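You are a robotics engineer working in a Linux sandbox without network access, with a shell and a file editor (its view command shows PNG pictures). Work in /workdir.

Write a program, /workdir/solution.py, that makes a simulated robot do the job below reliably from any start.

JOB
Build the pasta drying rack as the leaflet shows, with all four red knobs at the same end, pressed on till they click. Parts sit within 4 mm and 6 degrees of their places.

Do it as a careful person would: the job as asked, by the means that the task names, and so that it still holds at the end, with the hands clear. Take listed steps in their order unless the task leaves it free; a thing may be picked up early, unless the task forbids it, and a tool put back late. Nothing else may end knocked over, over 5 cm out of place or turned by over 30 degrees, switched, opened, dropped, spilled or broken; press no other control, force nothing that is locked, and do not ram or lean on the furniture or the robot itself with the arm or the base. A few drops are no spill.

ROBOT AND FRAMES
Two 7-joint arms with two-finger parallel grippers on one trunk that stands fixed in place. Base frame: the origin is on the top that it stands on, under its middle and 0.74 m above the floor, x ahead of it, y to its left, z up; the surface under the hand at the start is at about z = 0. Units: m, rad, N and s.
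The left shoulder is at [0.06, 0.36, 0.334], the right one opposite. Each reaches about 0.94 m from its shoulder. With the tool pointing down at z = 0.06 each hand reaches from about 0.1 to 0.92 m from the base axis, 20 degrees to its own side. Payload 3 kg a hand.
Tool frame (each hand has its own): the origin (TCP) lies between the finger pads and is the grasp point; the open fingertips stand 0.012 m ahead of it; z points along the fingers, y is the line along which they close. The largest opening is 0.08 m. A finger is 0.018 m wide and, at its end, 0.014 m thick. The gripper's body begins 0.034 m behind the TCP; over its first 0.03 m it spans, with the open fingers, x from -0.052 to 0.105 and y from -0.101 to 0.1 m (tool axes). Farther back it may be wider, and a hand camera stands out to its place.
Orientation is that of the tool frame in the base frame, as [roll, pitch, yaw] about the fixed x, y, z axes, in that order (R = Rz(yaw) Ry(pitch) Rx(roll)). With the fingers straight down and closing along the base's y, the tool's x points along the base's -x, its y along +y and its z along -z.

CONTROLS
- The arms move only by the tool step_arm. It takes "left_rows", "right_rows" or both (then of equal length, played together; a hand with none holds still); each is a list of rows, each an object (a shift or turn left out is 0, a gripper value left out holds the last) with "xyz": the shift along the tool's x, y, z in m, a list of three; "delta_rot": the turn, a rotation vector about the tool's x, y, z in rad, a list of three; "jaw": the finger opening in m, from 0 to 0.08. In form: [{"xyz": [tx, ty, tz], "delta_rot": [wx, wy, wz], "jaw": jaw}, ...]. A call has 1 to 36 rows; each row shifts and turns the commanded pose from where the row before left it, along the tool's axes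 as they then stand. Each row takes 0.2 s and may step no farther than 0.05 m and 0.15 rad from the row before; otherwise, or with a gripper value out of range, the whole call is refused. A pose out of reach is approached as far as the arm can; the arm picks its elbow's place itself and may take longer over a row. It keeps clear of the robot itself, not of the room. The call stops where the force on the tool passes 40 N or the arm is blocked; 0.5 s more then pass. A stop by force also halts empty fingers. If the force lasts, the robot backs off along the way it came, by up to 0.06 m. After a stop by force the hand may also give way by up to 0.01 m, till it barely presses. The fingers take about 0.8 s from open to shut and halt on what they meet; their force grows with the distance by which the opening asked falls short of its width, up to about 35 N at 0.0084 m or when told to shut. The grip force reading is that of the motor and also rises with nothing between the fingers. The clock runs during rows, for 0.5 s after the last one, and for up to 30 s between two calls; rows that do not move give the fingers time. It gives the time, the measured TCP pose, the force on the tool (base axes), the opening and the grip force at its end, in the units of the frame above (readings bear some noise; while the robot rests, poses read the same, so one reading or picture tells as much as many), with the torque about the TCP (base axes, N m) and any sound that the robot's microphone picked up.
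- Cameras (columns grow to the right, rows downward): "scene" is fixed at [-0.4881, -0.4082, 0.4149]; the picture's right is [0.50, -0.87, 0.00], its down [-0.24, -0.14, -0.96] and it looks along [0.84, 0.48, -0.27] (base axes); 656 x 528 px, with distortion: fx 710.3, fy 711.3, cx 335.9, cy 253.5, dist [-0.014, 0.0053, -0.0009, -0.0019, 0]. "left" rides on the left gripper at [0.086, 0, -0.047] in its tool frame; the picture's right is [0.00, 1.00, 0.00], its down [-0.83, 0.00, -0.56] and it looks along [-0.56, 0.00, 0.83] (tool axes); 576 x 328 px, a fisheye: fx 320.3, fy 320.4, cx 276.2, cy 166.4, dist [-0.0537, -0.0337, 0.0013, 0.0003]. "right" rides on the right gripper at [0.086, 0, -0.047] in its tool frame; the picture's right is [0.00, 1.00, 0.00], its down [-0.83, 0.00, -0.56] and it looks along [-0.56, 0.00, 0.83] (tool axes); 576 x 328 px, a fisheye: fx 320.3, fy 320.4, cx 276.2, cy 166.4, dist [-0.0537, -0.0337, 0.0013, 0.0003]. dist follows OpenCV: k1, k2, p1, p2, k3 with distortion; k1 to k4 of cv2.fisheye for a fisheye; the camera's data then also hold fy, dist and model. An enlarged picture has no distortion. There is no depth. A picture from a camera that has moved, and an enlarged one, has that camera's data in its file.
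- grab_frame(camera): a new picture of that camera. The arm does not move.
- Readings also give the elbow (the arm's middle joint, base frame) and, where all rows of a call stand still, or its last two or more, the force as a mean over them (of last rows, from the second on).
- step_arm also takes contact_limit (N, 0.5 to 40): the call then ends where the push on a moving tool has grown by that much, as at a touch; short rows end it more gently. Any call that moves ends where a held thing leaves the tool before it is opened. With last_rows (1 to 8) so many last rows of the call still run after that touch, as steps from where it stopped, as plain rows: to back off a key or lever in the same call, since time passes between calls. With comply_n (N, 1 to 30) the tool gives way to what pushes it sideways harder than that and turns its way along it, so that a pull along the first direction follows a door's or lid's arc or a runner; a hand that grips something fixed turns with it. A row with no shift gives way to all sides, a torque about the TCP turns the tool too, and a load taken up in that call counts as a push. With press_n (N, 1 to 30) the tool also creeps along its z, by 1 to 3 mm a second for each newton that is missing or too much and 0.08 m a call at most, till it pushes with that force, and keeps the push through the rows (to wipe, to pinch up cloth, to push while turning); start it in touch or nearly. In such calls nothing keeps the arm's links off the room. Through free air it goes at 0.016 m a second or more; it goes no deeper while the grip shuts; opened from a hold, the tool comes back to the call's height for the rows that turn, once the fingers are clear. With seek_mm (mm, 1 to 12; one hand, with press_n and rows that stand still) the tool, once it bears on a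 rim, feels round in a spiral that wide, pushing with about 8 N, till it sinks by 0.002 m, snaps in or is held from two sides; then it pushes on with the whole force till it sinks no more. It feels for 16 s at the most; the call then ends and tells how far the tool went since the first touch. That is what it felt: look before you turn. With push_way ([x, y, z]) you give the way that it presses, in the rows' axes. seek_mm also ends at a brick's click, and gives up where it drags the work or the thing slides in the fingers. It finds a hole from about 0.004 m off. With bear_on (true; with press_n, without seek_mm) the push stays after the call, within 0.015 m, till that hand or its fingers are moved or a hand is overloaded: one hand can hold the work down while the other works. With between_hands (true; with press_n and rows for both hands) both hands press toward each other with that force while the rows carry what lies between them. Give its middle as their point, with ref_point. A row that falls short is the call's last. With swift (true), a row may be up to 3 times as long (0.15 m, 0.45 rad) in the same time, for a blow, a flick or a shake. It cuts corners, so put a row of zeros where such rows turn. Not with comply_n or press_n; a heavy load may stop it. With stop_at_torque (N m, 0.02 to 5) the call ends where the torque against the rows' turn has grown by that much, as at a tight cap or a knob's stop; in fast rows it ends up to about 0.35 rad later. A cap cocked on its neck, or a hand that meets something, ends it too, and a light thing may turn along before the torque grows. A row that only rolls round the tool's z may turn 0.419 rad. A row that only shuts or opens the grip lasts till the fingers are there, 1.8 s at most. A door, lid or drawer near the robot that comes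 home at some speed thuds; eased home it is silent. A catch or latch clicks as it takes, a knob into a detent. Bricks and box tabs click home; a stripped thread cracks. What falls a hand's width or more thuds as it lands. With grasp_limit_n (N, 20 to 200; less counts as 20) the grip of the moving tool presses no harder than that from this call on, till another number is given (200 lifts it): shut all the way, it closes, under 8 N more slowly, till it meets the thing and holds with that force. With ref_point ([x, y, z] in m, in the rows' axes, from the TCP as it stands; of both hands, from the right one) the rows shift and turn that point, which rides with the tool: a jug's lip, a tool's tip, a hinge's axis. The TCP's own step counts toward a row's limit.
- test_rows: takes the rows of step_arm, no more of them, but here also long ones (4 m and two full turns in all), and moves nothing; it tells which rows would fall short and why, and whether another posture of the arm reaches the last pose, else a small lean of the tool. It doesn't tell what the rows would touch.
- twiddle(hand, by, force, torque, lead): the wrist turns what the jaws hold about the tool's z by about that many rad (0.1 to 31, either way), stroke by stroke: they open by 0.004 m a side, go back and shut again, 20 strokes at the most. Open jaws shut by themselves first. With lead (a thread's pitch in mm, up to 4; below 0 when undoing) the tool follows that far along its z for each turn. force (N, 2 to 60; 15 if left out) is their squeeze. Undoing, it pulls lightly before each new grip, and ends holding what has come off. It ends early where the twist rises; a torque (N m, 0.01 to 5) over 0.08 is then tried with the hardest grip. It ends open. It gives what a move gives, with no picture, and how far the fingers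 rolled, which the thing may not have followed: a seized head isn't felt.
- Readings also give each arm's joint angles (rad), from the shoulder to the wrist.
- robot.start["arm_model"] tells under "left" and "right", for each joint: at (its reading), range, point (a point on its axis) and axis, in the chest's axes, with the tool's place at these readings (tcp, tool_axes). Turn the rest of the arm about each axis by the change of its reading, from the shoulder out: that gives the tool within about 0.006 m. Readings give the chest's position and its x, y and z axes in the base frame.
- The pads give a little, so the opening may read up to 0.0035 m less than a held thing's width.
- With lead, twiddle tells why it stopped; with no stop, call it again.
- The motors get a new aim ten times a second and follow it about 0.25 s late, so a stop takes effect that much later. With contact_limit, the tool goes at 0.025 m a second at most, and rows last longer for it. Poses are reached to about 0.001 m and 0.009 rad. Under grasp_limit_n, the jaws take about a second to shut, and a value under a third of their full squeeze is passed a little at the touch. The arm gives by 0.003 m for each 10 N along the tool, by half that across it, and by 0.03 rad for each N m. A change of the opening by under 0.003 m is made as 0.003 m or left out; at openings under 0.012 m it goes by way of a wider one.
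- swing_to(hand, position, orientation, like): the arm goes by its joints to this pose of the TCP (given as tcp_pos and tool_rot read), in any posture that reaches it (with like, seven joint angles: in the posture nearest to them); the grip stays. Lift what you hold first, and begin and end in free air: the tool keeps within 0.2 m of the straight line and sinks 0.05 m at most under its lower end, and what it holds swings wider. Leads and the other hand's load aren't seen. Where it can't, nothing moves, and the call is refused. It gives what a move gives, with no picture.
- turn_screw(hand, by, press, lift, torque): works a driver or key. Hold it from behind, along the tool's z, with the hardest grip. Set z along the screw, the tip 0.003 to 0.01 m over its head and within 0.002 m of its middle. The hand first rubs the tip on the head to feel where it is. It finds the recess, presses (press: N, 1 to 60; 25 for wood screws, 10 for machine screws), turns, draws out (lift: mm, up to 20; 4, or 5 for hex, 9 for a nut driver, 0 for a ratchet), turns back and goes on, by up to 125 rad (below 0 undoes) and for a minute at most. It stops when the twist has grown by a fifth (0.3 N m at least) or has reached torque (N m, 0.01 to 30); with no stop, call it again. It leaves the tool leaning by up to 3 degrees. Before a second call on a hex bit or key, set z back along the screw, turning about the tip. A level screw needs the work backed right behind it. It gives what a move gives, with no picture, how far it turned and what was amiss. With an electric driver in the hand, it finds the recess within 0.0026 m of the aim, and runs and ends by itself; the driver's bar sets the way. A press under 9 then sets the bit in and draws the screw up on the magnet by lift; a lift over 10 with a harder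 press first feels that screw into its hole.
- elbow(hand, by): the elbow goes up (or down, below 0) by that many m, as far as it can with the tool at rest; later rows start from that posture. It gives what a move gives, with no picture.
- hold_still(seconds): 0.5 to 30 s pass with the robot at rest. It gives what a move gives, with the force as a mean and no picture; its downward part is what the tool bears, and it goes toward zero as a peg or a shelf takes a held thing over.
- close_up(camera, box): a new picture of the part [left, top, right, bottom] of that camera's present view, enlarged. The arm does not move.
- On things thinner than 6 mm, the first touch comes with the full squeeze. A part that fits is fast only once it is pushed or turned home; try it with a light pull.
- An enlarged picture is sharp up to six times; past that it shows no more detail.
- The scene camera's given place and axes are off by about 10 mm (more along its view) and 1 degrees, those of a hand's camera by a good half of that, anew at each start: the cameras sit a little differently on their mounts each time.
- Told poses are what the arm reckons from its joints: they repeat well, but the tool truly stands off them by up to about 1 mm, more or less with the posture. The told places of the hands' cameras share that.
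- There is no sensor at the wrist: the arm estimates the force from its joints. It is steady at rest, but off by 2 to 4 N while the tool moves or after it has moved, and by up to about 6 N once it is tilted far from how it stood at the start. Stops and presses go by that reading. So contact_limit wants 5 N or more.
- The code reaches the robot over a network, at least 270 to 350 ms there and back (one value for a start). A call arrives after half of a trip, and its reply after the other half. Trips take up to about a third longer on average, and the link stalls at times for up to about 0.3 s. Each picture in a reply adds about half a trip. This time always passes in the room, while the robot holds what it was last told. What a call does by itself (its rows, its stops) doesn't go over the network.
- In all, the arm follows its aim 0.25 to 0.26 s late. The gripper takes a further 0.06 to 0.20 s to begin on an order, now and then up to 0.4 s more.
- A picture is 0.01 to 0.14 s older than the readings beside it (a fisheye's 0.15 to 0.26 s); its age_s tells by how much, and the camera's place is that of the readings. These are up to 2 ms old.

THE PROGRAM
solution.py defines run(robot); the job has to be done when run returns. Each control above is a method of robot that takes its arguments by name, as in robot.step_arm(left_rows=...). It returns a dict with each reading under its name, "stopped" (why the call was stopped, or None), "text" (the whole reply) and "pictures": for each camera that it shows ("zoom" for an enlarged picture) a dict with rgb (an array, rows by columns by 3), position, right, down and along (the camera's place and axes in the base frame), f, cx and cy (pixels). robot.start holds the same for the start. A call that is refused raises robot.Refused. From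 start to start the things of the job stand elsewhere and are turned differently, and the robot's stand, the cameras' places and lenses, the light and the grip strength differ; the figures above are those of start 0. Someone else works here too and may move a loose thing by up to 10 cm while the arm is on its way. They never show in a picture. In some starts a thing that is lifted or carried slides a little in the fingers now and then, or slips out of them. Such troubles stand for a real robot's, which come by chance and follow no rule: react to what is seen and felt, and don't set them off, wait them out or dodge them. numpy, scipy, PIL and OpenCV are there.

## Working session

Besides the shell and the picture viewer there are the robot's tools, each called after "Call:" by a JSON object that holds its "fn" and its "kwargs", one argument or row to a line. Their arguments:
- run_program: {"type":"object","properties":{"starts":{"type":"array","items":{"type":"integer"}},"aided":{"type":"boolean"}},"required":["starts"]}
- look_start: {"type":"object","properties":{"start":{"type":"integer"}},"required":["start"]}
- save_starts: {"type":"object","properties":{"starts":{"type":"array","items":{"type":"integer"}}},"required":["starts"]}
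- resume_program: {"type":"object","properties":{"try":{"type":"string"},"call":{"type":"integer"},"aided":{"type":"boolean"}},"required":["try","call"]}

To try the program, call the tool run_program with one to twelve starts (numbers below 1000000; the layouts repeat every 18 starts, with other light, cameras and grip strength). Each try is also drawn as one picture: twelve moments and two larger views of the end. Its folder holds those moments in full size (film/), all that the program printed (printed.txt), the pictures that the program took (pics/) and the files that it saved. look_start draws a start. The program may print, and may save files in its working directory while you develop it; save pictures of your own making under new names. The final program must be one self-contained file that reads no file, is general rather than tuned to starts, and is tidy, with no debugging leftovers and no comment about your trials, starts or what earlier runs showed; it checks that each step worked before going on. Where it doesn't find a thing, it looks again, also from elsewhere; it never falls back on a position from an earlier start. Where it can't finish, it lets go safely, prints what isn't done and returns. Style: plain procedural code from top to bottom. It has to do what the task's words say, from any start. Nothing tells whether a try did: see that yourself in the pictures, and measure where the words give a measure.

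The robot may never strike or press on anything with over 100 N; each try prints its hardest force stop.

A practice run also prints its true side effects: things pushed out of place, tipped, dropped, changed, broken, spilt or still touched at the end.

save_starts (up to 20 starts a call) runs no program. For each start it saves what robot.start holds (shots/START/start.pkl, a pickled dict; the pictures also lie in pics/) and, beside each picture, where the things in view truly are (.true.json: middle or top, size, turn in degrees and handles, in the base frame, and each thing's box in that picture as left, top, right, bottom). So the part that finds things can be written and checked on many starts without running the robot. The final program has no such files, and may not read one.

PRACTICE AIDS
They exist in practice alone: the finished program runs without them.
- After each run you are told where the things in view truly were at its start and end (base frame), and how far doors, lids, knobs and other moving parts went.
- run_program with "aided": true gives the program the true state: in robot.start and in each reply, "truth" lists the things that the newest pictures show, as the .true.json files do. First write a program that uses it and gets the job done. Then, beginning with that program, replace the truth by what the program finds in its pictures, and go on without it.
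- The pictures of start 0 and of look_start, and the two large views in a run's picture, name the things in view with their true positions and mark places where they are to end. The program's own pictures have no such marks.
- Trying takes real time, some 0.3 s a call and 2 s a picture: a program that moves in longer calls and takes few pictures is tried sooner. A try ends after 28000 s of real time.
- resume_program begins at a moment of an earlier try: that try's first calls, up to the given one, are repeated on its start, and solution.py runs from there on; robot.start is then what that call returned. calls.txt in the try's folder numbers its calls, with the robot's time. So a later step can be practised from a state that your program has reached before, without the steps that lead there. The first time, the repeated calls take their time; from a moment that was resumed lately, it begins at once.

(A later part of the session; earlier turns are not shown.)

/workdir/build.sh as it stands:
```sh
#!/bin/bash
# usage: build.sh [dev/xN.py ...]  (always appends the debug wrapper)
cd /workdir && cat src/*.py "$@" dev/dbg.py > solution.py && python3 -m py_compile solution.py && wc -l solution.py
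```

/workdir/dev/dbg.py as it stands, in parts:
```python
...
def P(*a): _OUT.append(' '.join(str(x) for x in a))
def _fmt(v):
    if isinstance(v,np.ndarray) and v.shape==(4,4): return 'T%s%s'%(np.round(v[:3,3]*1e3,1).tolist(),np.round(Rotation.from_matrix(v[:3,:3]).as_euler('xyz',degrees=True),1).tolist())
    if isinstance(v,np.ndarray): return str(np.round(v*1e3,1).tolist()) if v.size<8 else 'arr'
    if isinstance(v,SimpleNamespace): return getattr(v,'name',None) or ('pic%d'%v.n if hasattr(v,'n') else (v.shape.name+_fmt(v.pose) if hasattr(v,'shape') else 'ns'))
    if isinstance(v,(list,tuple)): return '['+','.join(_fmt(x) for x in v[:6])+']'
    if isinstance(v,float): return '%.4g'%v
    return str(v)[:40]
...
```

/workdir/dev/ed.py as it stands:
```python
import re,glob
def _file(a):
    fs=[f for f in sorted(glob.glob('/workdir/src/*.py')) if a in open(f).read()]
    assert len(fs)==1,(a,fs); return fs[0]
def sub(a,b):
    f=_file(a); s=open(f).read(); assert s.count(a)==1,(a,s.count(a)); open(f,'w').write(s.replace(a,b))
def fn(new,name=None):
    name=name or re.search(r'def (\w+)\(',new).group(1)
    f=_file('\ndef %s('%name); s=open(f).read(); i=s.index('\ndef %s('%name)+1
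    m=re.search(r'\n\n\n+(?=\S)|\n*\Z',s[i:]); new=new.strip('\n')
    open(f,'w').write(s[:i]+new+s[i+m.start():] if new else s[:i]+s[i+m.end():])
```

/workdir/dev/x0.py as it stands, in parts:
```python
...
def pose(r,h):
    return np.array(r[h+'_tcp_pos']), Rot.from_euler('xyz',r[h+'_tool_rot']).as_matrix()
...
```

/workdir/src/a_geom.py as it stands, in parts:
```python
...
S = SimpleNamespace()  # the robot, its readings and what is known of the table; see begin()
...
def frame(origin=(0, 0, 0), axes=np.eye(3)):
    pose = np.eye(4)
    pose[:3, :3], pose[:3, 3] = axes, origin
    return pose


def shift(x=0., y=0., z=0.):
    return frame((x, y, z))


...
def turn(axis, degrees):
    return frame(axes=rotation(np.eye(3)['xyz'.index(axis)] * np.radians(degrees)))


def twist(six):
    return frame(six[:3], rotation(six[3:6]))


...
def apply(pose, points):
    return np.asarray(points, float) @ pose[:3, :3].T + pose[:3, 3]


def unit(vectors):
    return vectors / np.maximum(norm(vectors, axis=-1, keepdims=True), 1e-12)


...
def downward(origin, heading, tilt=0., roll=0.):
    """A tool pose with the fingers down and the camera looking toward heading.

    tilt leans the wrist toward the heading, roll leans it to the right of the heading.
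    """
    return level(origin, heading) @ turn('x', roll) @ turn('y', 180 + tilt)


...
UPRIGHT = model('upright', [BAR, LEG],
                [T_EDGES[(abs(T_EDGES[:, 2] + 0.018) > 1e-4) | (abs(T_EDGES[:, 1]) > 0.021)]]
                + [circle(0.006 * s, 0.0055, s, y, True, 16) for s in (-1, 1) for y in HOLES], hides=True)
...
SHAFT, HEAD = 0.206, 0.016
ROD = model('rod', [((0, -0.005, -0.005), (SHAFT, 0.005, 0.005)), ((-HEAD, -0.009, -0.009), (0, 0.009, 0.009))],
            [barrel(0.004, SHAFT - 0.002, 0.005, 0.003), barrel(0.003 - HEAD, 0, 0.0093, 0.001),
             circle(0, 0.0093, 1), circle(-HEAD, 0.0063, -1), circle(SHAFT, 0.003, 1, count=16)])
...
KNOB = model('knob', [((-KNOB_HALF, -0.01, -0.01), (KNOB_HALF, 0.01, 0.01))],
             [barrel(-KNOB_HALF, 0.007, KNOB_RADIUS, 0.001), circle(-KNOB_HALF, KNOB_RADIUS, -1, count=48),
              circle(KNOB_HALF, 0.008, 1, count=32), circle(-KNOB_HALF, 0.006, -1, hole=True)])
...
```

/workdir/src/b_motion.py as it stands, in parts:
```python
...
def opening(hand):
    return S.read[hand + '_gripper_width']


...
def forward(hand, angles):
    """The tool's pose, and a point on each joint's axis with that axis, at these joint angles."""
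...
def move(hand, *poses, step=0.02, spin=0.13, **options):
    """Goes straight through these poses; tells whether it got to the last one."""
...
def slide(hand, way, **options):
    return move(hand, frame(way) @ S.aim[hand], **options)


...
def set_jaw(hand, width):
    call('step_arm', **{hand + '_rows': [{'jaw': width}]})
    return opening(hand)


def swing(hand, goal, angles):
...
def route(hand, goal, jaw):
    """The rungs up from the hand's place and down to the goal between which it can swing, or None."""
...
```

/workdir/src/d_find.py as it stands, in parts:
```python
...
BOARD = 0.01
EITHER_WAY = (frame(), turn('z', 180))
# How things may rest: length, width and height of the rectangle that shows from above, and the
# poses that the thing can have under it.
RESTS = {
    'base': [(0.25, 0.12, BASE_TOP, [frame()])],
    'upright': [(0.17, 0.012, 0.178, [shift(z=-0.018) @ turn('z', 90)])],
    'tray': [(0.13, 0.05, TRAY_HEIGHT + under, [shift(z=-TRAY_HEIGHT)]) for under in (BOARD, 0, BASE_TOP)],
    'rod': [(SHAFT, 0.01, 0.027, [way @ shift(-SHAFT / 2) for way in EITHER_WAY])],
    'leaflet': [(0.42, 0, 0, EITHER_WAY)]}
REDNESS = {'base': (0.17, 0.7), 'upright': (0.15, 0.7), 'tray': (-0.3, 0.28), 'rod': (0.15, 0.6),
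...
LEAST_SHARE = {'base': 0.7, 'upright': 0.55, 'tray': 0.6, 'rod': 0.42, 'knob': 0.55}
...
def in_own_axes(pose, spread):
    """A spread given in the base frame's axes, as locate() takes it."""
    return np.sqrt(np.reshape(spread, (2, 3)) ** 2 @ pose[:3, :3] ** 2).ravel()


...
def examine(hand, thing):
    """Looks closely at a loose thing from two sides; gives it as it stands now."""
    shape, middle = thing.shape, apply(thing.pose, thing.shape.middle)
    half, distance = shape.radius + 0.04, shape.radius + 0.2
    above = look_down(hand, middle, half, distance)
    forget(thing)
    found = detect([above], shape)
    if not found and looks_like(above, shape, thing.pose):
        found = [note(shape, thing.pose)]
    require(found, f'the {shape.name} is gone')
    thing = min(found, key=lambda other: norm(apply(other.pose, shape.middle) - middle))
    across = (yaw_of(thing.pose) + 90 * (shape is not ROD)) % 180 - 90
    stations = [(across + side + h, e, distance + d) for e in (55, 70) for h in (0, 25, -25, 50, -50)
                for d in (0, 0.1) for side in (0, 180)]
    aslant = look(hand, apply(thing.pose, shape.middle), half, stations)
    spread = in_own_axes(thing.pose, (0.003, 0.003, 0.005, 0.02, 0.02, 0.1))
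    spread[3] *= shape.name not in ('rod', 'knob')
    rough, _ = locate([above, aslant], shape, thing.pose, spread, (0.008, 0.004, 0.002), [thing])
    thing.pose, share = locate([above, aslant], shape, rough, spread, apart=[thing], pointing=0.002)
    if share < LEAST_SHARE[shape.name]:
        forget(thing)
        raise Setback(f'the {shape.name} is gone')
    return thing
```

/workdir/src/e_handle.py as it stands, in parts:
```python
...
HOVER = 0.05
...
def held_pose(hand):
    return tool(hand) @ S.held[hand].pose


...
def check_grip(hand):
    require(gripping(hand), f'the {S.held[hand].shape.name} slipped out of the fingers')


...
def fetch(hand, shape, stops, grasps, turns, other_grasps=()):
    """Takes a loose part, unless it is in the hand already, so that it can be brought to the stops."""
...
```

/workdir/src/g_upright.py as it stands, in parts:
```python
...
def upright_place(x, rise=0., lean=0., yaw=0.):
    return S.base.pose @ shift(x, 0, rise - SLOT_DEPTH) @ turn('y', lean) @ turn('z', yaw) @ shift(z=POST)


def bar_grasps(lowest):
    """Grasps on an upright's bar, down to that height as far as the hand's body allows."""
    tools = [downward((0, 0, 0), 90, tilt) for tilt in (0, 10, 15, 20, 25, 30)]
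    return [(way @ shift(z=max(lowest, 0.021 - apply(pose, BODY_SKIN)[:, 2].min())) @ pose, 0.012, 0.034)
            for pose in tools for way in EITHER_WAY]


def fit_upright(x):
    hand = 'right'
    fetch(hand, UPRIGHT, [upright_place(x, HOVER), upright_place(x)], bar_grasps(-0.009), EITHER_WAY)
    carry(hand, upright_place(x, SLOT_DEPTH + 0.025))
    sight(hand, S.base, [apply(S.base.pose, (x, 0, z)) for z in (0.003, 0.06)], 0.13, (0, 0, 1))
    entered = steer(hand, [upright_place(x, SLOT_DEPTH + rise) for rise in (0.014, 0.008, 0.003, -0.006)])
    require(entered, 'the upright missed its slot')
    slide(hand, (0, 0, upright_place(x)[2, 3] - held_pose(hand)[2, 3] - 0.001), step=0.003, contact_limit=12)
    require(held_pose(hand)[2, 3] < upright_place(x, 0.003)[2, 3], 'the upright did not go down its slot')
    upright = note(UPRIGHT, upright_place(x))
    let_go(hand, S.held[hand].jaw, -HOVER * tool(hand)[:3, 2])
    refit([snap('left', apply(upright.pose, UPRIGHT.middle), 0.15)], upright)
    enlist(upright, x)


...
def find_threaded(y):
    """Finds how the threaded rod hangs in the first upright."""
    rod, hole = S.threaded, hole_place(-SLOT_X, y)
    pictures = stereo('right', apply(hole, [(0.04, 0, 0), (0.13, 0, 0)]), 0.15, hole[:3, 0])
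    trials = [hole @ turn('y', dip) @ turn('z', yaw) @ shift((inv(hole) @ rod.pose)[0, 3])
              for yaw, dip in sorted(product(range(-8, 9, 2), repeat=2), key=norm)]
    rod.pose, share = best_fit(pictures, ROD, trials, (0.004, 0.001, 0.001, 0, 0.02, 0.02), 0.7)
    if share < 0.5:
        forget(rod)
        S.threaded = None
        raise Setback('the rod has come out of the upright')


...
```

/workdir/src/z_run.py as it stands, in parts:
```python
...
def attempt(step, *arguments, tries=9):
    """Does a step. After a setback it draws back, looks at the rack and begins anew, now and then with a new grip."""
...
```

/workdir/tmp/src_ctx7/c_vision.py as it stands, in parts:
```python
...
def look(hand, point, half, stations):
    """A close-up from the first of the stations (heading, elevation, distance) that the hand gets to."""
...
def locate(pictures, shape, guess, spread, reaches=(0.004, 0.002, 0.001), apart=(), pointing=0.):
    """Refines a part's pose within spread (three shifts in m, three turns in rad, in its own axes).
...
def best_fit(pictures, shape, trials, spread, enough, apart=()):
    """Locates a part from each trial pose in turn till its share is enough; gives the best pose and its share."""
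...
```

```bash
cd /workdir && cat dev/slides.py; ls runs | sed 's/_.*//' | sort | uniq -c | tail -12; grep -l "slipped\|thud" runs/*/trace.txt; grep -h "slipped\|thud" runs/02*/trace.txt | cut -c1-220 | head -30
```

```text
import sys,glob,re,numpy as np
for f in sorted(sum((glob.glob('/workdir/runs/%s*/trace.txt'%a) for a in sys.argv[1:]),[])):
    prev=''
    for l in open(f):
        m=re.match(r'\s+best (\w+) (\[.*?\]) .* d \[(.*)\] q (.*)',l)
        if m and 'find_threaded' not in prev:
            d=np.array(m.group(3).split(),float)
            if abs(d[:3]).max()>3 or abs(d[4:] if m.group(1)!='upright' else d[3:]).max()>(60 if m.group(1)=='knob' else 30) or float(m.group(4))<.6: print(f.split('/')[3],m.group(1),m.group(2),np.rint(d).astype(int).tolist(),m.group(4))
        if 'left the tool' in l: print(f.split('/')[3],'LEFT',l.split()[0],l.split(' p[')[-1].strip())
        prev=l
      1 017
      3 018
      2 019
      1 020
      1 021
      1 022
      3 023
      3 024
      3 025
      1 026
      9 027
     12 028
runs/027_start39/trace.txt
runs/027_start40/trace.txt
runs/028_start39/trace.txt
runs/028_start42/trace.txt
runs/028_start43/trace.txt
     #622 1231.6s swing_to ['heard: thud', 'stopped (right hand): the held thing left the tool'] r F[ 1.2  0.5 -0.3] M[-0.1, 0.04, 0.01] p[270.2, 0.7, 195.9] w0.0
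#622 1231.6s PRINT Setback: the knob slipped out of the fingers. ['fit_knob', 'slip_knob_on', 'carry', 'check_grip']
#123 262.0s PRINT Setback: the tray slipped out of the fingers. ['fit_tray', 'fetch', 'pick', 'check_grip']
#139 282.2s PRINT Setback: the tray slipped out of the fingers. ['fit_tray', 'fetch', 'pick', 'check_grip']
#144 321.3s PRINT Setback: the tray slipped out of the fingers. ['fit_tray', 'fetch', 'pick', 'check_grip']
     #232 514.3s swing_to ['heard: thud', 'stopped (right hand): the held thing left the tool'] r F[-1.   0.3  0.2] M[-0.05, -0.1, 0.15] p[392.0, -454.8, 376.4] w0.0
#245 550.0s PRINT Setback: the upright slipped out of the fingers. ['fit_upright', 'carry', 'check_grip']
```

```bash
cd /workdir && cat dev/off.py dev/show.py t; grep -c PRINT runs/028*/trace.txt; grep -h "PRINT" runs/028*/trace.txt | sed 's/^#[0-9]* [0-9.]*s PRINT//' | cut -c1-110 | sort | uniq -c | sort -rn
```

```text
# offline helpers: load src + logs
import pickle, sys, os, glob
import numpy as np, cv2
G={}
def load(parts=None):
    fs=sorted(glob.glob('/workdir/src/*.py'))
    src=''.join(open(f).read() for f in fs)
    exec(compile(src,'solution','exec'),G)
    return G
load(); globals().update(G)
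np.set_printoptions(precision=3,suppress=True,linewidth=200)
def pics(run):
    L=pickle.load(open('/workdir/runs/%s/log.pkl'%run,'rb'))
    out=[]
    for d in L:
        d=dict(d); d['rgb']=cv2.imdecode(d['rgb'],1).astype(np.float32); out.append(SimpleNamespace(**d))
    return out
def bgr(p): return np.ascontiguousarray(p.rgb.astype(np.uint8)[...,::-1])
def sheet(ims,cols,out='/workdir/tmp/m.png',labels=None):
    h=max(i.shape[0] for i in ims); w=max(i.shape[1] for i in ims); T=[]
    for n,i in enumerate(ims):
        if i.ndim==2: i=np.dstack([i]*3)
        t=np.zeros((h,w,3),np.uint8); t[:i.shape[0],:i.shape[1]]=i
        if labels: cv2.putText(t,str(labels[n]),(4,14),0,0.5,(0,255,255),1)
        T.append(t)
    while len(T)%cols: T.append(np.zeros_like(T[0]))
    cv2.imwrite(out,np.vstack([np.hstack(T[i:i+cols]) for i in range(0,len(T),cols)]))
SH={v.name:v for v in G.values() if isinstance(v,SimpleNamespace) and hasattr(v,'edges')}
def draw(p,fits,size=576,crop=None,edges=None):
    """fits: list of (shape, pose in camera frame)"""
    im=bgr(p); o=np.zeros(2); n=len(im)
    if crop:
        px=np.vstack([project(p,apply(s,sh.skin)) for sh,s in fits]); lo,hi=px.min(0),px.max(0)
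        n=int(min(len(im),(hi-lo).max()*crop)); o=np.clip((lo+hi)/2-n/2,0,len(im)-n).astype(int)
        im=im[o[1]:o[1]+n,o[0]:o[0]+n]
    k=size/n; im=cv2.resize(im,(size,size),interpolation=cv2.INTER_CUBIC if k>1 else cv2.INTER_AREA)
    for sh,seen in fits:
        it=note(sh,p.pose@seen); e=sh.edges[in_sight(p.pose,apply(it.pose,sh.edges[:,:3]),p.hands)]; forget(it)
        s=scan(p,e,seen,0.001)
        if s is None: continue
        ok=((s.strength>0)&(abs(s.offsets)<s.near[:,None])).any(1)
        for q,g in zip(s.pixels,ok):
            q=(q-o+.5)*k-.5
            cv2.circle(im,(int(round(q[0])),int(round(q[1]))),1,(0,255,0) if g else (255,0,255),-1)
    return im
def fake(start=2):
    st=pickle.load(open('/workdir/shots/%d/start.pkl'%start,'rb'))
    begin(SimpleNamespace(start=st))
def put(hand,pose,jaw=None):
    q=posture(hand,pose); assert q is not None
    S.read[hand+'_joint angles']=q; S.read[hand+'_tcp_pos']=pose[:3,3]; S.read[hand+'_tool_rot']=Rotation.from_matrix(pose[:3,:3]).as_euler('xyz'); S.aim[hand]=pose
    if jaw is not None: S.read[hand+'_gripper_width']=jaw
    return q
def T(p,r): return frame(np.array(p)*1e-3,Rotation.from_euler('xyz',r,degrees=True).as_matrix())
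def state(run,n):
    class Un(pickle.Unpickler):
        def persistent_load(self,n): return G[n.upper()]
    fake(int(run.split('start')[1])%18); vars(S).update(Un(open('/workdir/runs/%s/state%d.pkl'%(run,n),'rb')).load())
    for h in HANDS: put(h,S.aim[h])
def why(hand,pose,jaw,load=None,apart=()):
    q=posture(hand,pose) if pose.ndim==2 else pose
    if q is None: return 'no posture'
    import inspect
    out={}
    def prof(fr,ev,arg):
        if ev=='return' and fr.f_code.co_name=='clearance':
            for k,v in fr.f_locals.items():
                if k.startswith('to_') and v.min()<.02: out[k]=(round(float(v.min())*1e3,1),[int(i) for i in np.unravel_index(v.argmin(),v.shape)],v.shape)
    sys.setprofile(prof); clearance(hand,q,surroundings(hand,apart),jaw,load); sys.setprofile(None)
    return out
# usage: show.py run cols size pic [pic...]   (c suffix crops to the fitted things, r = raw)
import sys; sys.path.insert(0,'/workdir/dev')
from off import *
cols,size=int(sys.argv[1]),int(sys.argv[2]); ims=[]; lab=[]
for a in sys.argv[3:]:
    if '_' in a: run=a; L=pics(run); continue
    p=L[int(a.rstrip('cr'))]
    last={}
    for f in p.fits: last[f[0]]=f
    F=[(SH[f[0]],f[1]) for f in last.values() if f[0] in SH]
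    S.things=[]
    for n,pose,fit_ in p.things:
        if not any(sh.name==n and norm((p.pose@s-pose)[:3,3])<.02 for sh,s in F): note(SH[n],pose)
    ims.append(draw(p,[] if 'r' in a else F,size,1.3 if 'c' in a and F else None))
    lab.append('%s/%d %s %s'%(run.split('start')[1],p.n,p.by[-3],' '.join('%.2f'%f[2] for f in last.values())))
sheet(ims,cols,labels=lab)
#!/bin/bash
# usage: t RUN FROM N [width]
./tr.sh "$1" "$2" ${4:-200} | python3 dev/sq.py | sed 's/\(> pick.\{100\}\).*/\1/; s/\(> lay_fingers.\{7\}\).*/\1/; s/,1[23][0-9]\.[0-9]\]0/]0/g' | grep -v CHECKPOINT | sed "s/the force on the tool changed.*got\"//" | grep -v "${5:-^$}" | head -$3
runs/028_start38/trace.txt:13
runs/028_start39/trace.txt:14
runs/028_start42/trace.txt:6
runs/028_start43/trace.txt:13
runs/028_start47/trace.txt:4
runs/028_start48/trace.txt:4
runs/028_start49/trace.txt:4
runs/028_start50/trace.txt:4
runs/028_start51/trace.txt:3
runs/028_start52/trace.txt:6
runs/028_start53/trace.txt:7
runs/028_start54/trace.txt:2
     26  Setback: the fingers met something beside the rod. ['fit_rod', 'thread_rod', 'fetch', 'pick', 'take_hold', 'c
      9  The rack is built. 
      6  Setback: the upright did not go down its slot. ['fit_upright']
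      6  Setback: no knob is where it seemed to be. ['fit_knob', 'slip_knob_on', 'fetch', 'next_loose']
      5  Setback: no upright is to be seen. ['fit_upright', 'fetch', 'next_loose']
      4  Setback: the knob lies where it cannot be taken. ['fit_knob', 'slip_knob_on', 'fetch', 'rehandle']
      4  Setback: the fingers met something beside the knob. ['fit_knob', 'slip_knob_on', 'fetch', 'rehandle', 'pick',
      3  Setback: the knob could not be carried over. ['fit_knob', 'slip_knob_on', 'fetch', 'rehandle', 'put_down', 'c
      2  Setback: the tray slipped out of the fingers. ['fit_tray', 'fetch', 'pick', 'check_grip']
      2  Setback: no upright is where it seemed to be. ['fit_upright', 'fetch', 'next_loose']
      1  Setback: the upright slipped out of the fingers. ['fit_upright', 'carry', 'check_grip']
      1  Setback: the rod is not where it was. ['fit_knob', 'inspect', 'inspect', 'refit']
      1  Setback: the knob has been moved. ['fit_knob', 'slip_knob_on', 'fetch', 'rehandle', 'pick', 'take_hold', 'clo
      1  Setback: the knob has been moved. ['fit_knob', 'slip_knob_on', 'fetch', 'pick', 'take_hold', 'close_on']
      1  Setback: the knob does not go over the rod. ['fit_knob', 'slip_knob_on']
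      1  Setback: the fingers missed the knob. ['fit_knob', 'slip_knob_on', 'fetch', 'rehandle', 'pick', 'take_hold', 
      1  Setback: the fingers missed the base. ['set_base', 'close_on']
      1  Setback: the base has been moved. ['set_base', 'close_on']
      1  Setback: the base did not follow the hand. ['set_base']
      1  Setback: no rod is where it seemed to be. ['fit_rod', 'thread_rod', 'fetch', 'next_loose']
      1  Giving up, as 9 tries have failed. Not done: upright 2, the tray, rod 1, rod 2, rod 3, rod 4, knob 1, knob 2,
      1  Giving up, as 9 tries have failed. Not done: knob 4, truing up. ['attempt', 'attempt']
      1  Giving up, as 9 tries have failed. Not done: knob 2, knob 3, knob 4, truing up. ['attempt', 'attempt']
```

```bash
cd /workdir && ./t 028_start43 fit_upright 70 170 'locate'; ls runs/028_start43 runs/028_start43/film
```

```text
== 028_start43
#62 138.8s > fit_upright [-0.09]
#67 150.0s > pick [right,uprightT[321.3,-249.7,160.3][0.1,0.3,-93.0],[T[0.0,0.0,4.0][-180.0,-10.0,-90.0],0.012,0.034,
 best upright [27,28] T[367.9,159.4,202.9][-0.1,-0.4,-90.1] d [0. -0.2 -4.1 -3.2 -4.3 -0.8] q 0.57
 steer True [-0.3,0.1,-0.3] [0.1 1.4 -0.3]
 #84 182.6s step_arm ["stopped in row 5 (right hand): the force on the tool changed by as much as was asked; the commanded pose now lies on the row's line,as far along as
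 #84 182.6s move [right,T[368.0,159.8,167.4][-179.6,-10.1,-179.6]] -> False
#84 182.6s PRINT Setback: the upright did not go down its slot. ['fit_upright']
#86 185.8s > find_rack []
 inspect 32 b[368.7,69.3,32.0]0.90
#98 218.2s > fit_upright [-0.09]
 best upright [33,34] T[367.9,159.1,206.2][0.4,0.1,-89.8] d [-0.3 -0.2 -0.9 5.8 2.9 0.4] q 0.59
 steer True [0.4,0.1,-0.3] [-0.7 1. -1.2]
 #109 237.6s step_arm ["stopped in row 6 (right hand): the force on the tool changed by as much as was asked; the commanded pose now lies on the row's line,as far along a
 #109 237.6s move [right,T[368.4,159.2,168.6][-179.7,-10.2,-179.6]] -> False
#109 237.6s PRINT Setback: the upright did not go down its slot. ['fit_upright']
#111 240.9s > find_rack []
 inspect 38 b[368.9,69.3,31.8]0.88
#123 274.8s > fit_upright [-0.09]
 best upright [39,40] T[367.7,159.1,198.6][-1.1,-0.5,-89.9] d [0. -0.5 -8.1 -22.7 -6.8 -1.5] q 0.58
 steer True [0.6,0.5,0.1] [-1.1 0.1 -0.8]
 #134 294.3s step_arm ["stopped in row 6 (right hand): the force on the tool changed by as much as was asked; the commanded pose now lies on the row's line,as far along a
 #134 294.3s move [right,T[369.3,158.5,176.2][179.7,-8.9,-179.3]] -> False
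#134 294.3s PRINT Setback: the upright did not go down its slot. ['fit_upright']
#136 297.4s > put_down [right,T[320.0,-249.0,147.2][-1.1,-0.2,-93.0]]
 #138 301.7s step_arm ['stopped in row 2 (right hand): the force on the tool passed its limit at 53 N'] r F[-0.8 0.4 -1.6] M[0.16,0.03,0.22] p[325.5,-247.4,204.7] w11.0
 #138 301.7s move [right,T[320.7,-249.4,184.2][179.9,-10.0,177.2]] -> False
#140 304.8s > find_rack []
 inspect 44 b[368.9,69.5,31.7]0.97
#152 337.4s > fit_upright [-0.09]
#156 344.8s > pick [right,uprightT[320.9,-250.8,160.1][0.0,0.4,-93.0],[T[0.0,0.0,4.0][-180.0,-10.0,-90.0],0.012,0.034,
 best upright [48,49] T[368.3,160.1,207.6][0.2,-0.3,-89.9] d [-0.2 -0.1 0.7 -1.5 -5.3 0.8] q 0.91
 steer True [-0.1,-0.3,-0.0] [-0.9 -1.2 -0.3]
#176 380.2s > fit_upright [0.09]
#181 392.7s > pick [right,uprightT[317.9,-314.6,160.0][-0.1,0.1,-92.9],[T[0.0,0.0,4.0][-180.0,-20.0,-90.0],0.012,0.034
 best upright [54,55] T[368.8,-20.4,202.3][0.1,0.0,-89.8] d [0.5 -0.5 -5.4 2.3 -0.2 0.8] q 0.47
 steer True [0.7,0.6,0.3] [-0.2 0.8 -1.2]
 #201 437.9s step_arm ["stopped in row 4 (right hand): the force on the tool changed by as much as was asked; the commanded pose now lies on the row's line,as far along a
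 #201 437.9s move [right,T[369.5,-20.8,168.3][179.9,-20.2,-179.5]] -> False
#201 437.9s PRINT Setback: the upright did not go down its slot. ['fit_upright']
#203 440.9s > find_rack []
 inspect 59 b[368.8,69.4,31.8]0.89 u[-90.5,0.6]0.96
#215 474.9s > fit_upright [0.09]
 best upright [60,61] T[367.9,-20.9,203.6][-5.9,-0.2,-89.5] d [0.3 -1.1 -3. -102.2 -6.3 3.8] q 0.47
 steer True [-0.1,-0.1,0.7] [-0.6 1.4 -0.4]
 #229 507.9s step_arm ["stopped in row 4 (right hand): the force on the tool changed by as much as was asked; the commanded pose now lies on the row's line,as far along a
 #229 507.9s move [right,T[369.4,-20.7,170.5][179.4,-14.2,-179.6]] -> False
#229 507.9s PRINT Setback: the upright did not go down its slot. ['fit_upright']
#231 511.1s > find_rack []
 #232 514.3s swing_to ['heard: thud','stopped (right hand): the held thing left the tool'] r F[-1. 0.3 0.2] M[-0.05,-0.1,0.15] p[392.0,-454.8,376.4] w0.0
 #232 514.3s swing [right,[-330.8,-698.8,0.1,2588.3,-0.0,1252.1,-330.9]] -> False
 #232 514.3s travel [right,False] -> False
 inspect 65 b[368.7,69.4,31.7]0.96 u[-90.4,0.6]0.87
#244 546.7s > fit_upright [0.09]
#245 550.0s PRINT Setback: the upright slipped out of the fingers. ['fit_upright','carry','check_grip']
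#247 552.1s > find_rack []
 inspect 69 b[368.8,69.4,31.8]0.96 u[-90.4,0.4]0.87
#259 584.5s > fit_upright [0.09]
#259 584.5s > survey [upright]
#273 614.3s > survey [upright]
#287 645.5s > survey [upright]
#302 679.3s PRINT Setback: no upright is where it seemed to be. ['fit_upright','fetch','next_loose']
#304 682.0s > find_rack []
 inspect 91 b[368.8,69.3,31.7]0.97 u[-90.4,0.6]0.89
#315 711.3s > fit_upright [0.09]
#315 711.3s > survey [upright]
#345 780.0s PRINT Setback: no upright is to be seen. ['fit_upright','fetch','next_loose']
#347 788.6s > find_rack []
 inspect 107 b[368.9,69.5,31.8]0.96 u[-90.4,0.6]0.90
#359 824.4s > fit_upright [0.09]
runs/028_start43:
calls.txt
film
film.png
log.pkl
pics
printed.txt
solution.py
state0.pkl
state176.pkl
state32.pkl
state62.pkl
trace.txt

runs/028_start43/film:
00_0s.png
01_35s.png
02_96s.png
03_150s.png
04_212s.png
05_300s.png
06_418s.png
07_578s.png
08_796s.png
09_931s.png
10_1093s.png
11_1229s.png
```

View /workdir/runs/028_start43/film.png

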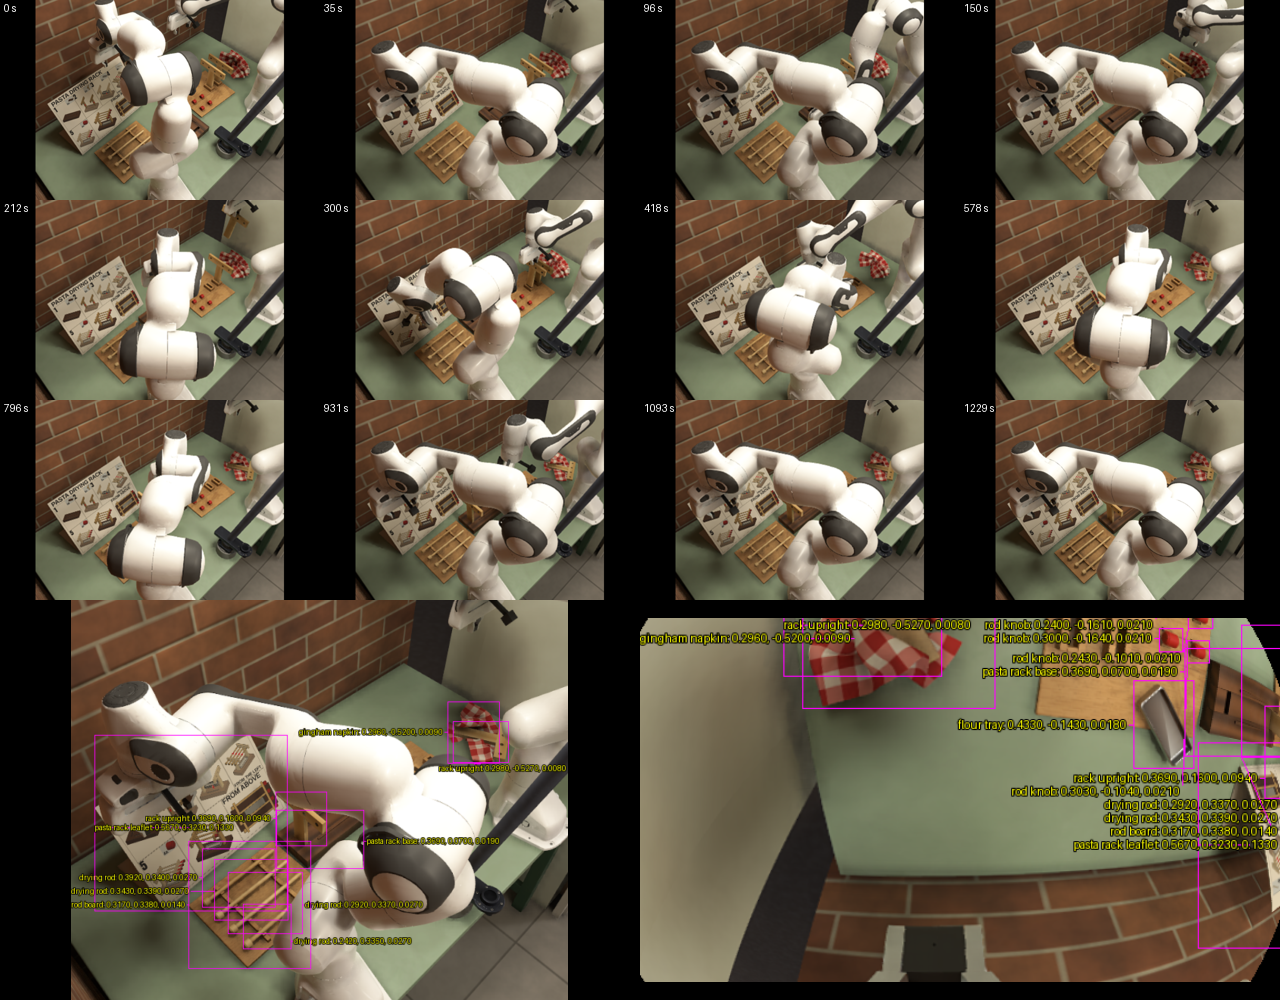

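```bash
cd /workdir && python3 dev/show.py 4 300 028_start53 148c 149c 157c 158c 028_start50 81 82 028_start48 115 116; grep -n "149\]\|158\]\|164\]\|PRINT" runs/028_start53/trace.txt | cut -c1-200
```

```text
10:#43 97.2s PRINT Setback: the fingers missed the base. ['set_base', 'close_on']
90:#239 524.2s PRINT Setback: the fingers met something beside the rod. ['fit_rod', 'thread_rod', 'fetch', 'pick', 'take_hold', 'close_on']
105:#273 613.5s PRINT Setback: the fingers met something beside the rod. ['fit_rod', 'thread_rod', 'fetch', 'pick', 'take_hold', 'close_on']
148:#383 863.5s PRINT Setback: the fingers met something beside the rod. ['fit_rod', 'thread_rod', 'fetch', 'pick', 'take_hold', 'close_on']
165:#422 963.5s PRINT Setback: the fingers met something beside the rod. ['fit_rod', 'thread_rod', 'fetch', 'pick', 'take_hold', 'close_on']
260:#671 1518.5s PRINT Setback: the knob has been moved. ['fit_knob', 'slip_knob_on', 'fetch', 'pick', 'take_hold', 'close_on']
357:#914 2078.0s PRINT The rack is built. 
```

View /workdir/tmp/m.png

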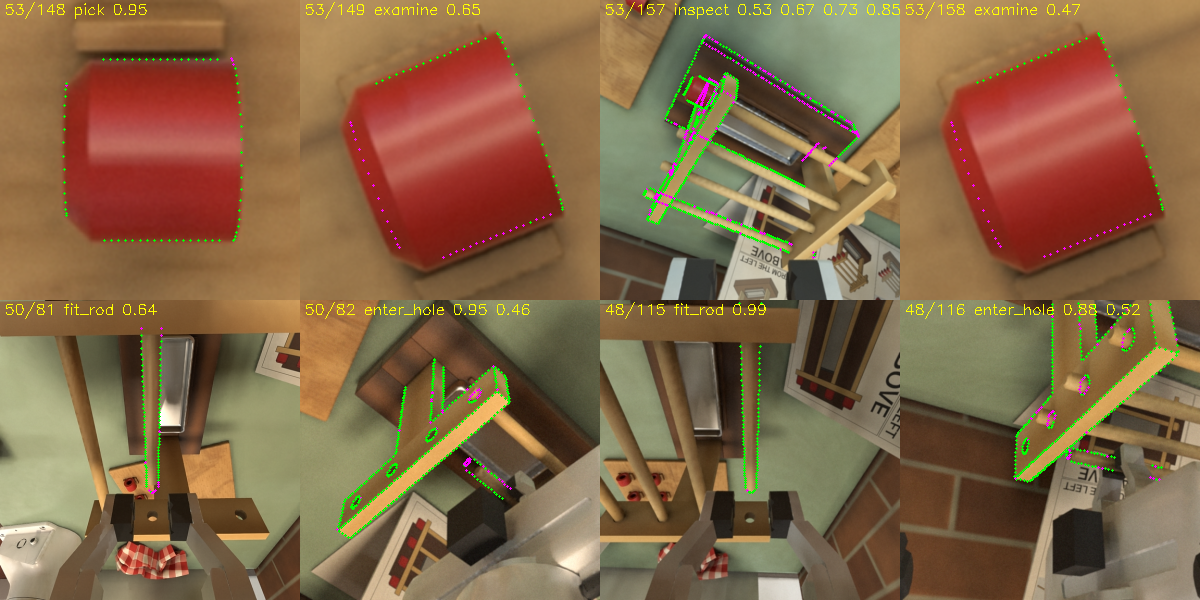

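```bash
cd /workdir && python3 dev/show.py 2 560 028_start50 82 83 028_start48 116 117; grep -n "\[82, 83\]" -A4 runs/028_start50/trace.txt | cut -c1-200;  grep -n "\[116, 117\]" -A3 runs/028_start48/trace.txt | cut -c1-200
```

```text
107:     locate upright [82, 83] T[360.3, 41.2, 160.7][-0.0, 0.1, -89.0] d [ 0.1  0.1  0.1  0.4 -2.  -0.3] q 0.95
108:     best rod [82, 83] T[335.9, 276.9, 160.3][-0.0, 0.1, -89.5] d [ 0.5 -0.2  0.3 -0.  -1.2 -0.8] q 0.46
109-     steer True [-0.1, -0.4, 0.2] [-0.1, 0.3, 0.4] [0.1 0.2 0.7]
110-     locate upright [84] T[359.9, 41.7, 160.2][-0.2, 0.1, -88.9] d [-0.  -0.1  0.  -0.9  0.7  0.8] q 0.93
111-     steer True [0.4, 0.8, 0.0] [0.4, 0.1, 0.4] [-0.9 -0.2  0.4]
112-  #316 680.0s fit_rod  -> None
188:     locate upright [116, 117] T[408.4, 2.7, 159.5][0.0, -0.5, -84.7] d [ 0.4  0.1 -0.2 -0.1  0.7 -1.5] q 0.88
189:     best rod [116, 117] T[453.1, 242.5, 158.5][-0.0, -0.1, -85.0] d [ 0.7 -0.3 -0.1 -0.   0.5 -1.6] q 0.52
190-     steer True [-0.2, -1.1, 1.1] [-0.2, -0.1, 0.9] [-0.8  0.9  0.2]
191-     locate upright [118] T[408.7, 1.7, 159.5][-0.1, 0.0, -84.9] d [-0.  -0.   0.  -0.7 -0.1  1. ] q 0.88
192-     steer True [0.0, -0.0, -0.3] [0.0, 0.3, -0.4] [-1.7  1.8 -0.6]
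```

View /workdir/tmp/m.png

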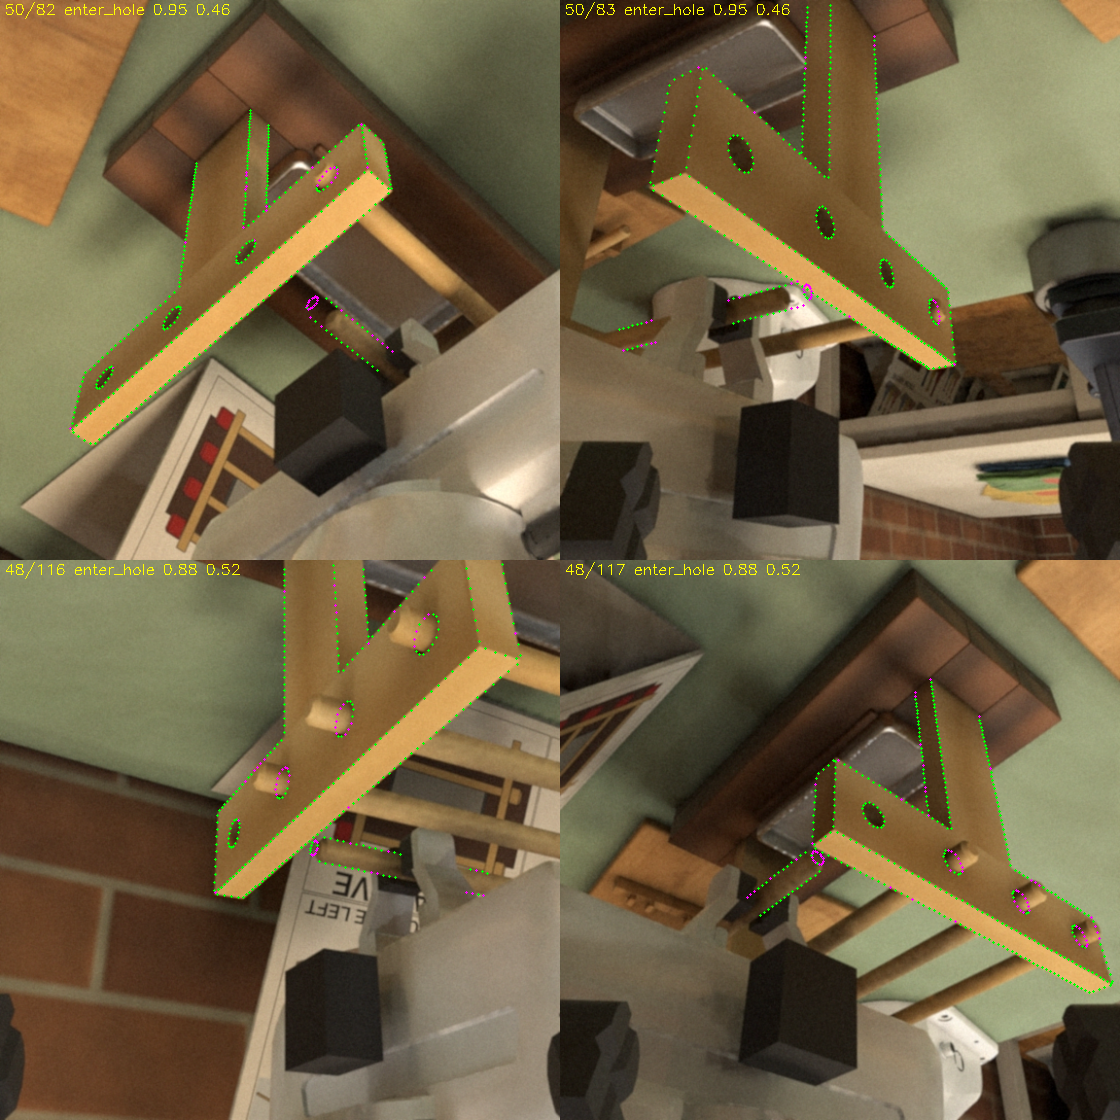

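```bash
cd /workdir && python3 dev/slides.py 02 | cut -c1-110 | tail -40; ./t 028_start50 "fit_rod \[-0.022" 16 150
```

```text
027_start39 LEFT #622 270.2, 0.7, 195.9] w0.0
027_start40 LEFT #123 403.8, -108.8, 78.3] w29.4
027_start40 rod [101, 102] [-1, 0, 0, 0, 47, 0] 0.85
027_start43 rod [71, 72] [0, 0, 0, 0, -41, 8] 0.88
027_start44 knob [118, 119] [-3, 0, 0, 0, -5, 0] 0.82
027_start44 knob [128, 129] [-3, 0, 2, 0, -1, 0] 0.74
028_start39 LEFT #45 240.6, 9.2, 50.6] w28.3
028_start39 LEFT #139 377.9, -271.1, 78.3] w26.6
028_start39 rod [107, 108] [5, 1, 0, 0, -12, -10] 0.76
028_start42 upright [39, 40] [0, 0, -9, -2, 2, 0] 0.93
028_start42 LEFT #144 435.1, -139.0, 63.7] w15.3
028_start43 upright [27, 28] [0, 0, -4, -3, -4, -1] 0.57
028_start43 upright [33, 34] [0, 0, -1, 6, 3, 0] 0.59
028_start43 upright [39, 40] [0, 0, -8, -23, -7, -2] 0.58
028_start43 upright [54, 55] [0, 0, -5, 2, 0, 1] 0.47
028_start43 upright [60, 61] [0, -1, -3, -102, -6, 4] 0.47
028_start43 LEFT #232 392.0, -454.8, 376.4] w0.0
028_start47 rod [100, 101] [0, 0, 0, 0, -1, -2] 0.53
028_start48 rod [110, 111] [3, 0, -9, 0, 12, -5] 0.86
028_start48 rod [116, 117] [1, 0, 0, 0, 0, -2] 0.52
028_start50 rod [82, 83] [0, 0, 0, 0, -1, -1] 0.46
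028_start52 rod [100, 101] [0, 0, 0, 0, 3, 2] 0.57
028_start53 rod [50, 51] [1, 2, 1, 0, 62, -42] 0.80
== 028_start50
#244 532.8s > fit_rod [-0.022]
 inspect 72 b[360.0,131.0,32.2]0.82 u[-84.6,-0.2]0.82 u[90.1,-0.2]0.81 r[-95.2,-67.0]0.91
#249 541.4s > lay_fingers [left,
 locate rod [73,74] T[323.6,509.0,27.9][-0.0,0.2,-80.4] d [0.1 0.1 0.3 -0. 1.7 -1. ] q 0.83
#258 565.9s > pick [left,rodT[323.6,509.0,27.9][-0.0,0.2,-80.4],[T[55.5,0.0,1.9][-180.0,15.0,-180.0],0.01,0.019,[0.0,0
 locate rod [75] T[323.0,509.6,27.9][-0.0,0.2,-80.3] d [-0.7 -0.5 0. -0. -0. 0.1] q 0.79
 locate upright [76,77] T[359.4,215.7,160.8][-0.0,2.2,-89.7] d [0. -0.1 -0. -0.4 0.3 0.2] q 0.79
 best rod [76,77] T[336.0,451.5,162.6][0.2,-0.0,-90.1] d [0.6 -0. -0. 0. -3.6 -6.8] q 0.78
 steer True [-0.1,0.5,0.1] [-0.1,1.4,-1.1] [-0.6 -0.4 -0.7]
 locate upright [78] T[359.2,224.2,160.2][-0.0,-1.1,-89.6] d [-0. 0.1 0. -0.4 -2.9 1.4] q 0.87
 steer True [-0.2,0.2,0.2] [-0.2,-0.1,0.5] [0.6 1.6 2.2]
#284 617.3s > find_threaded [-0.022]
 best rod [79,80] T[336.5,293.5,160.3][-0.0,0.2,-89.7] d [3.5 -0.3 0.1 -0. 3. -1.6] q 0.52
 locate rod [81] T[336.6,293.6,160.3][-0.0,0.2,-89.4] d [-0. 0.2 0. 0. -0. 5.7] q 0.64
 locate upright [82,83] T[360.3,41.2,160.7][-0.0,0.1,-89.0] d [0.1 0.1 0.1 0.4 -2. -0.3] q 0.95
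```

```bash
cd /workdir && cp -r src tmp/src_ctx8 && cat > tmp/e1.py <<'X'
import sys; sys.path.insert(0,'/workdir/dev')
from ed import *
sub("""    rod.pose, share = best_fit(pictures, ROD, trials, (0.004, 0.001, 0.001, 0, 0.02, 0.02), 0.7)
""","""    spread = (0.004, 0.001, 0.001, 0, 0.02, 0.02)
    aimed, _ = best_fit(pictures, ROD, trials, spread, 0.7)
    rod.pose, share = best_fit(pictures, ROD, [aimed @ shift(0.005 * n) for n in range(-4, 5)], spread, 1)
""")
sub("""    aslant = look(hand, apply(thing.pose, shape.middle), half, stations)
    spread = in_own_axes(thing.pose, (0.003, 0.003, 0.005, 0.02, 0.02, 0.1))
    spread[3] *= shape.name not in ('rod', 'knob')
    rough, _ = locate([above, aslant], shape, thing.pose, spread, (0.008, 0.004, 0.002), [thing])
    thing.pose, share = locate([above, aslant], shape, rough, spread, apart=[thing], pointing=0.002)
""","""    middle = apply(thing.pose, shape.middle)
    pictures = [above, look(hand, middle, half, stations)]
    trials = [twist([*middle + 0.008 * rise * unit(above.pose[:3, 3] - middle), 0.14 * roll, 0.14 * pitch, 0])
              @ frame(-middle) @ thing.pose
              for rise, roll, pitch in sorted(product(range(-3, 4), (-1, 0, 1), (-1, 0, 1)), key=norm)]
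    spread = in_own_axes(thing.pose, (0.003, 0.003, 0.005, 0.03, 0.03, 0.1))
    rough, _ = best_fit(pictures, shape, trials, spread, LEAST_SHARE[shape.name] + 0.25, [thing])
    thing.pose, share = locate(pictures, shape, rough, spread, apart=[thing], pointing=0.002)
    if shape is ROD or shape is KNOB:
        thing.pose = thing.pose @ turn('x', -np.degrees(np.arctan2(*thing.pose[2, 1:3])))
""")
sub("""    'upright': [(0.17, 0.012, 0.178, [shift(z=-0.018) @ turn('z', 90)])],
""","""    'upright': [(0.17, 0.012, 0.178, [shift(z=-0.018) @ turn('z', 90)]),
                *((0.17, 0.036, top, [shift(z=-0.006) @ way @ FLAT for way in EITHER_WAY]) for top in (0.015, 0.03))],
""")
sub("""    'rod': [(SHAFT, 0.01, 0.027, [way @ shift(-SHAFT / 2) for way in EITHER_WAY])],
""","""    'rod': [(SHAFT, 0.01, axis, [way @ shift(-SHAFT / 2) for way in EITHER_WAY]) for axis in (0.027, 0.01)],
""")
sub("""EITHER_WAY = (frame(), turn('z', 180))
""","""EITHER_WAY = (frame(), turn('z', 180))
FLAT = turn('z', -90) @ turn('y', -90)  # an upright on its face, with its bar along x
""")
sub("""def fit_upright(x):
    hand = 'right'
    fetch(hand, UPRIGHT, [upright_place(x, HOVER), upright_place(x)], bar_grasps(-0.009), EITHER_WAY)
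""",'''def leg_grasps():
    """Grasps across the leg of an upright that lies on its face, with the wrist leaning toward the bar."""
    return [(side @ inv(FLAT) @ downward((0, -down, 0.009), 90, tilt) @ way, 0.04, 0.054)
            for down, tilt, side, way in product((0.04, 0.07), (35, 20, 0), EITHER_WAY, EITHER_WAY)]


def fit_upright(x):
    hand = 'right'
    fetch(hand, UPRIGHT, [upright_place(x, HOVER), upright_place(x)], bar_grasps(-0.009) + leg_grasps(), EITHER_WAY)
''')
X
python3 tmp/e1.py && cat > dev/drop.py <<'X'

# ======== injected drops
_LAST=7; attempt.__kwdefaults__['tries']=4
_RNG=np.random.default_rng(); _WHEN={'upright':_RNG.integers(2),'rod':_RNG.integers(2)}
_carry=carry
def carry(hand,place):
    import sys
    n=S.held[hand].shape.name
    if n in _WHEN and sys._getframe(1).f_code.co_name!='put_down':
        _WHEN[n]-=1
        if _WHEN[n]==-1:
            if _RNG.random()<.4: slide(hand,(0,0,-_RNG.uniform(0,.035)),step=.008)
            else:
                up,down=route(hand,place@inv(S.held[hand].pose),opening(hand))
                if len(up)>1: move(hand,*[r[0] for r in up[1:]],step=.04)
                q=up[-1][1]+_RNG.uniform(.05,1)*(down[0][1]-up[-1][1]); swing(hand,forward(hand,q)[0],q)
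            P('DROP',n,_fmt(held_pose(hand)))
            set_jaw(hand,S.held[hand].width+.008); set_jaw(hand,0); check_grip(hand)
    return _carry(hand,place)
X
./build.sh dev/drop.py
```

```text
1757 solution.py
```

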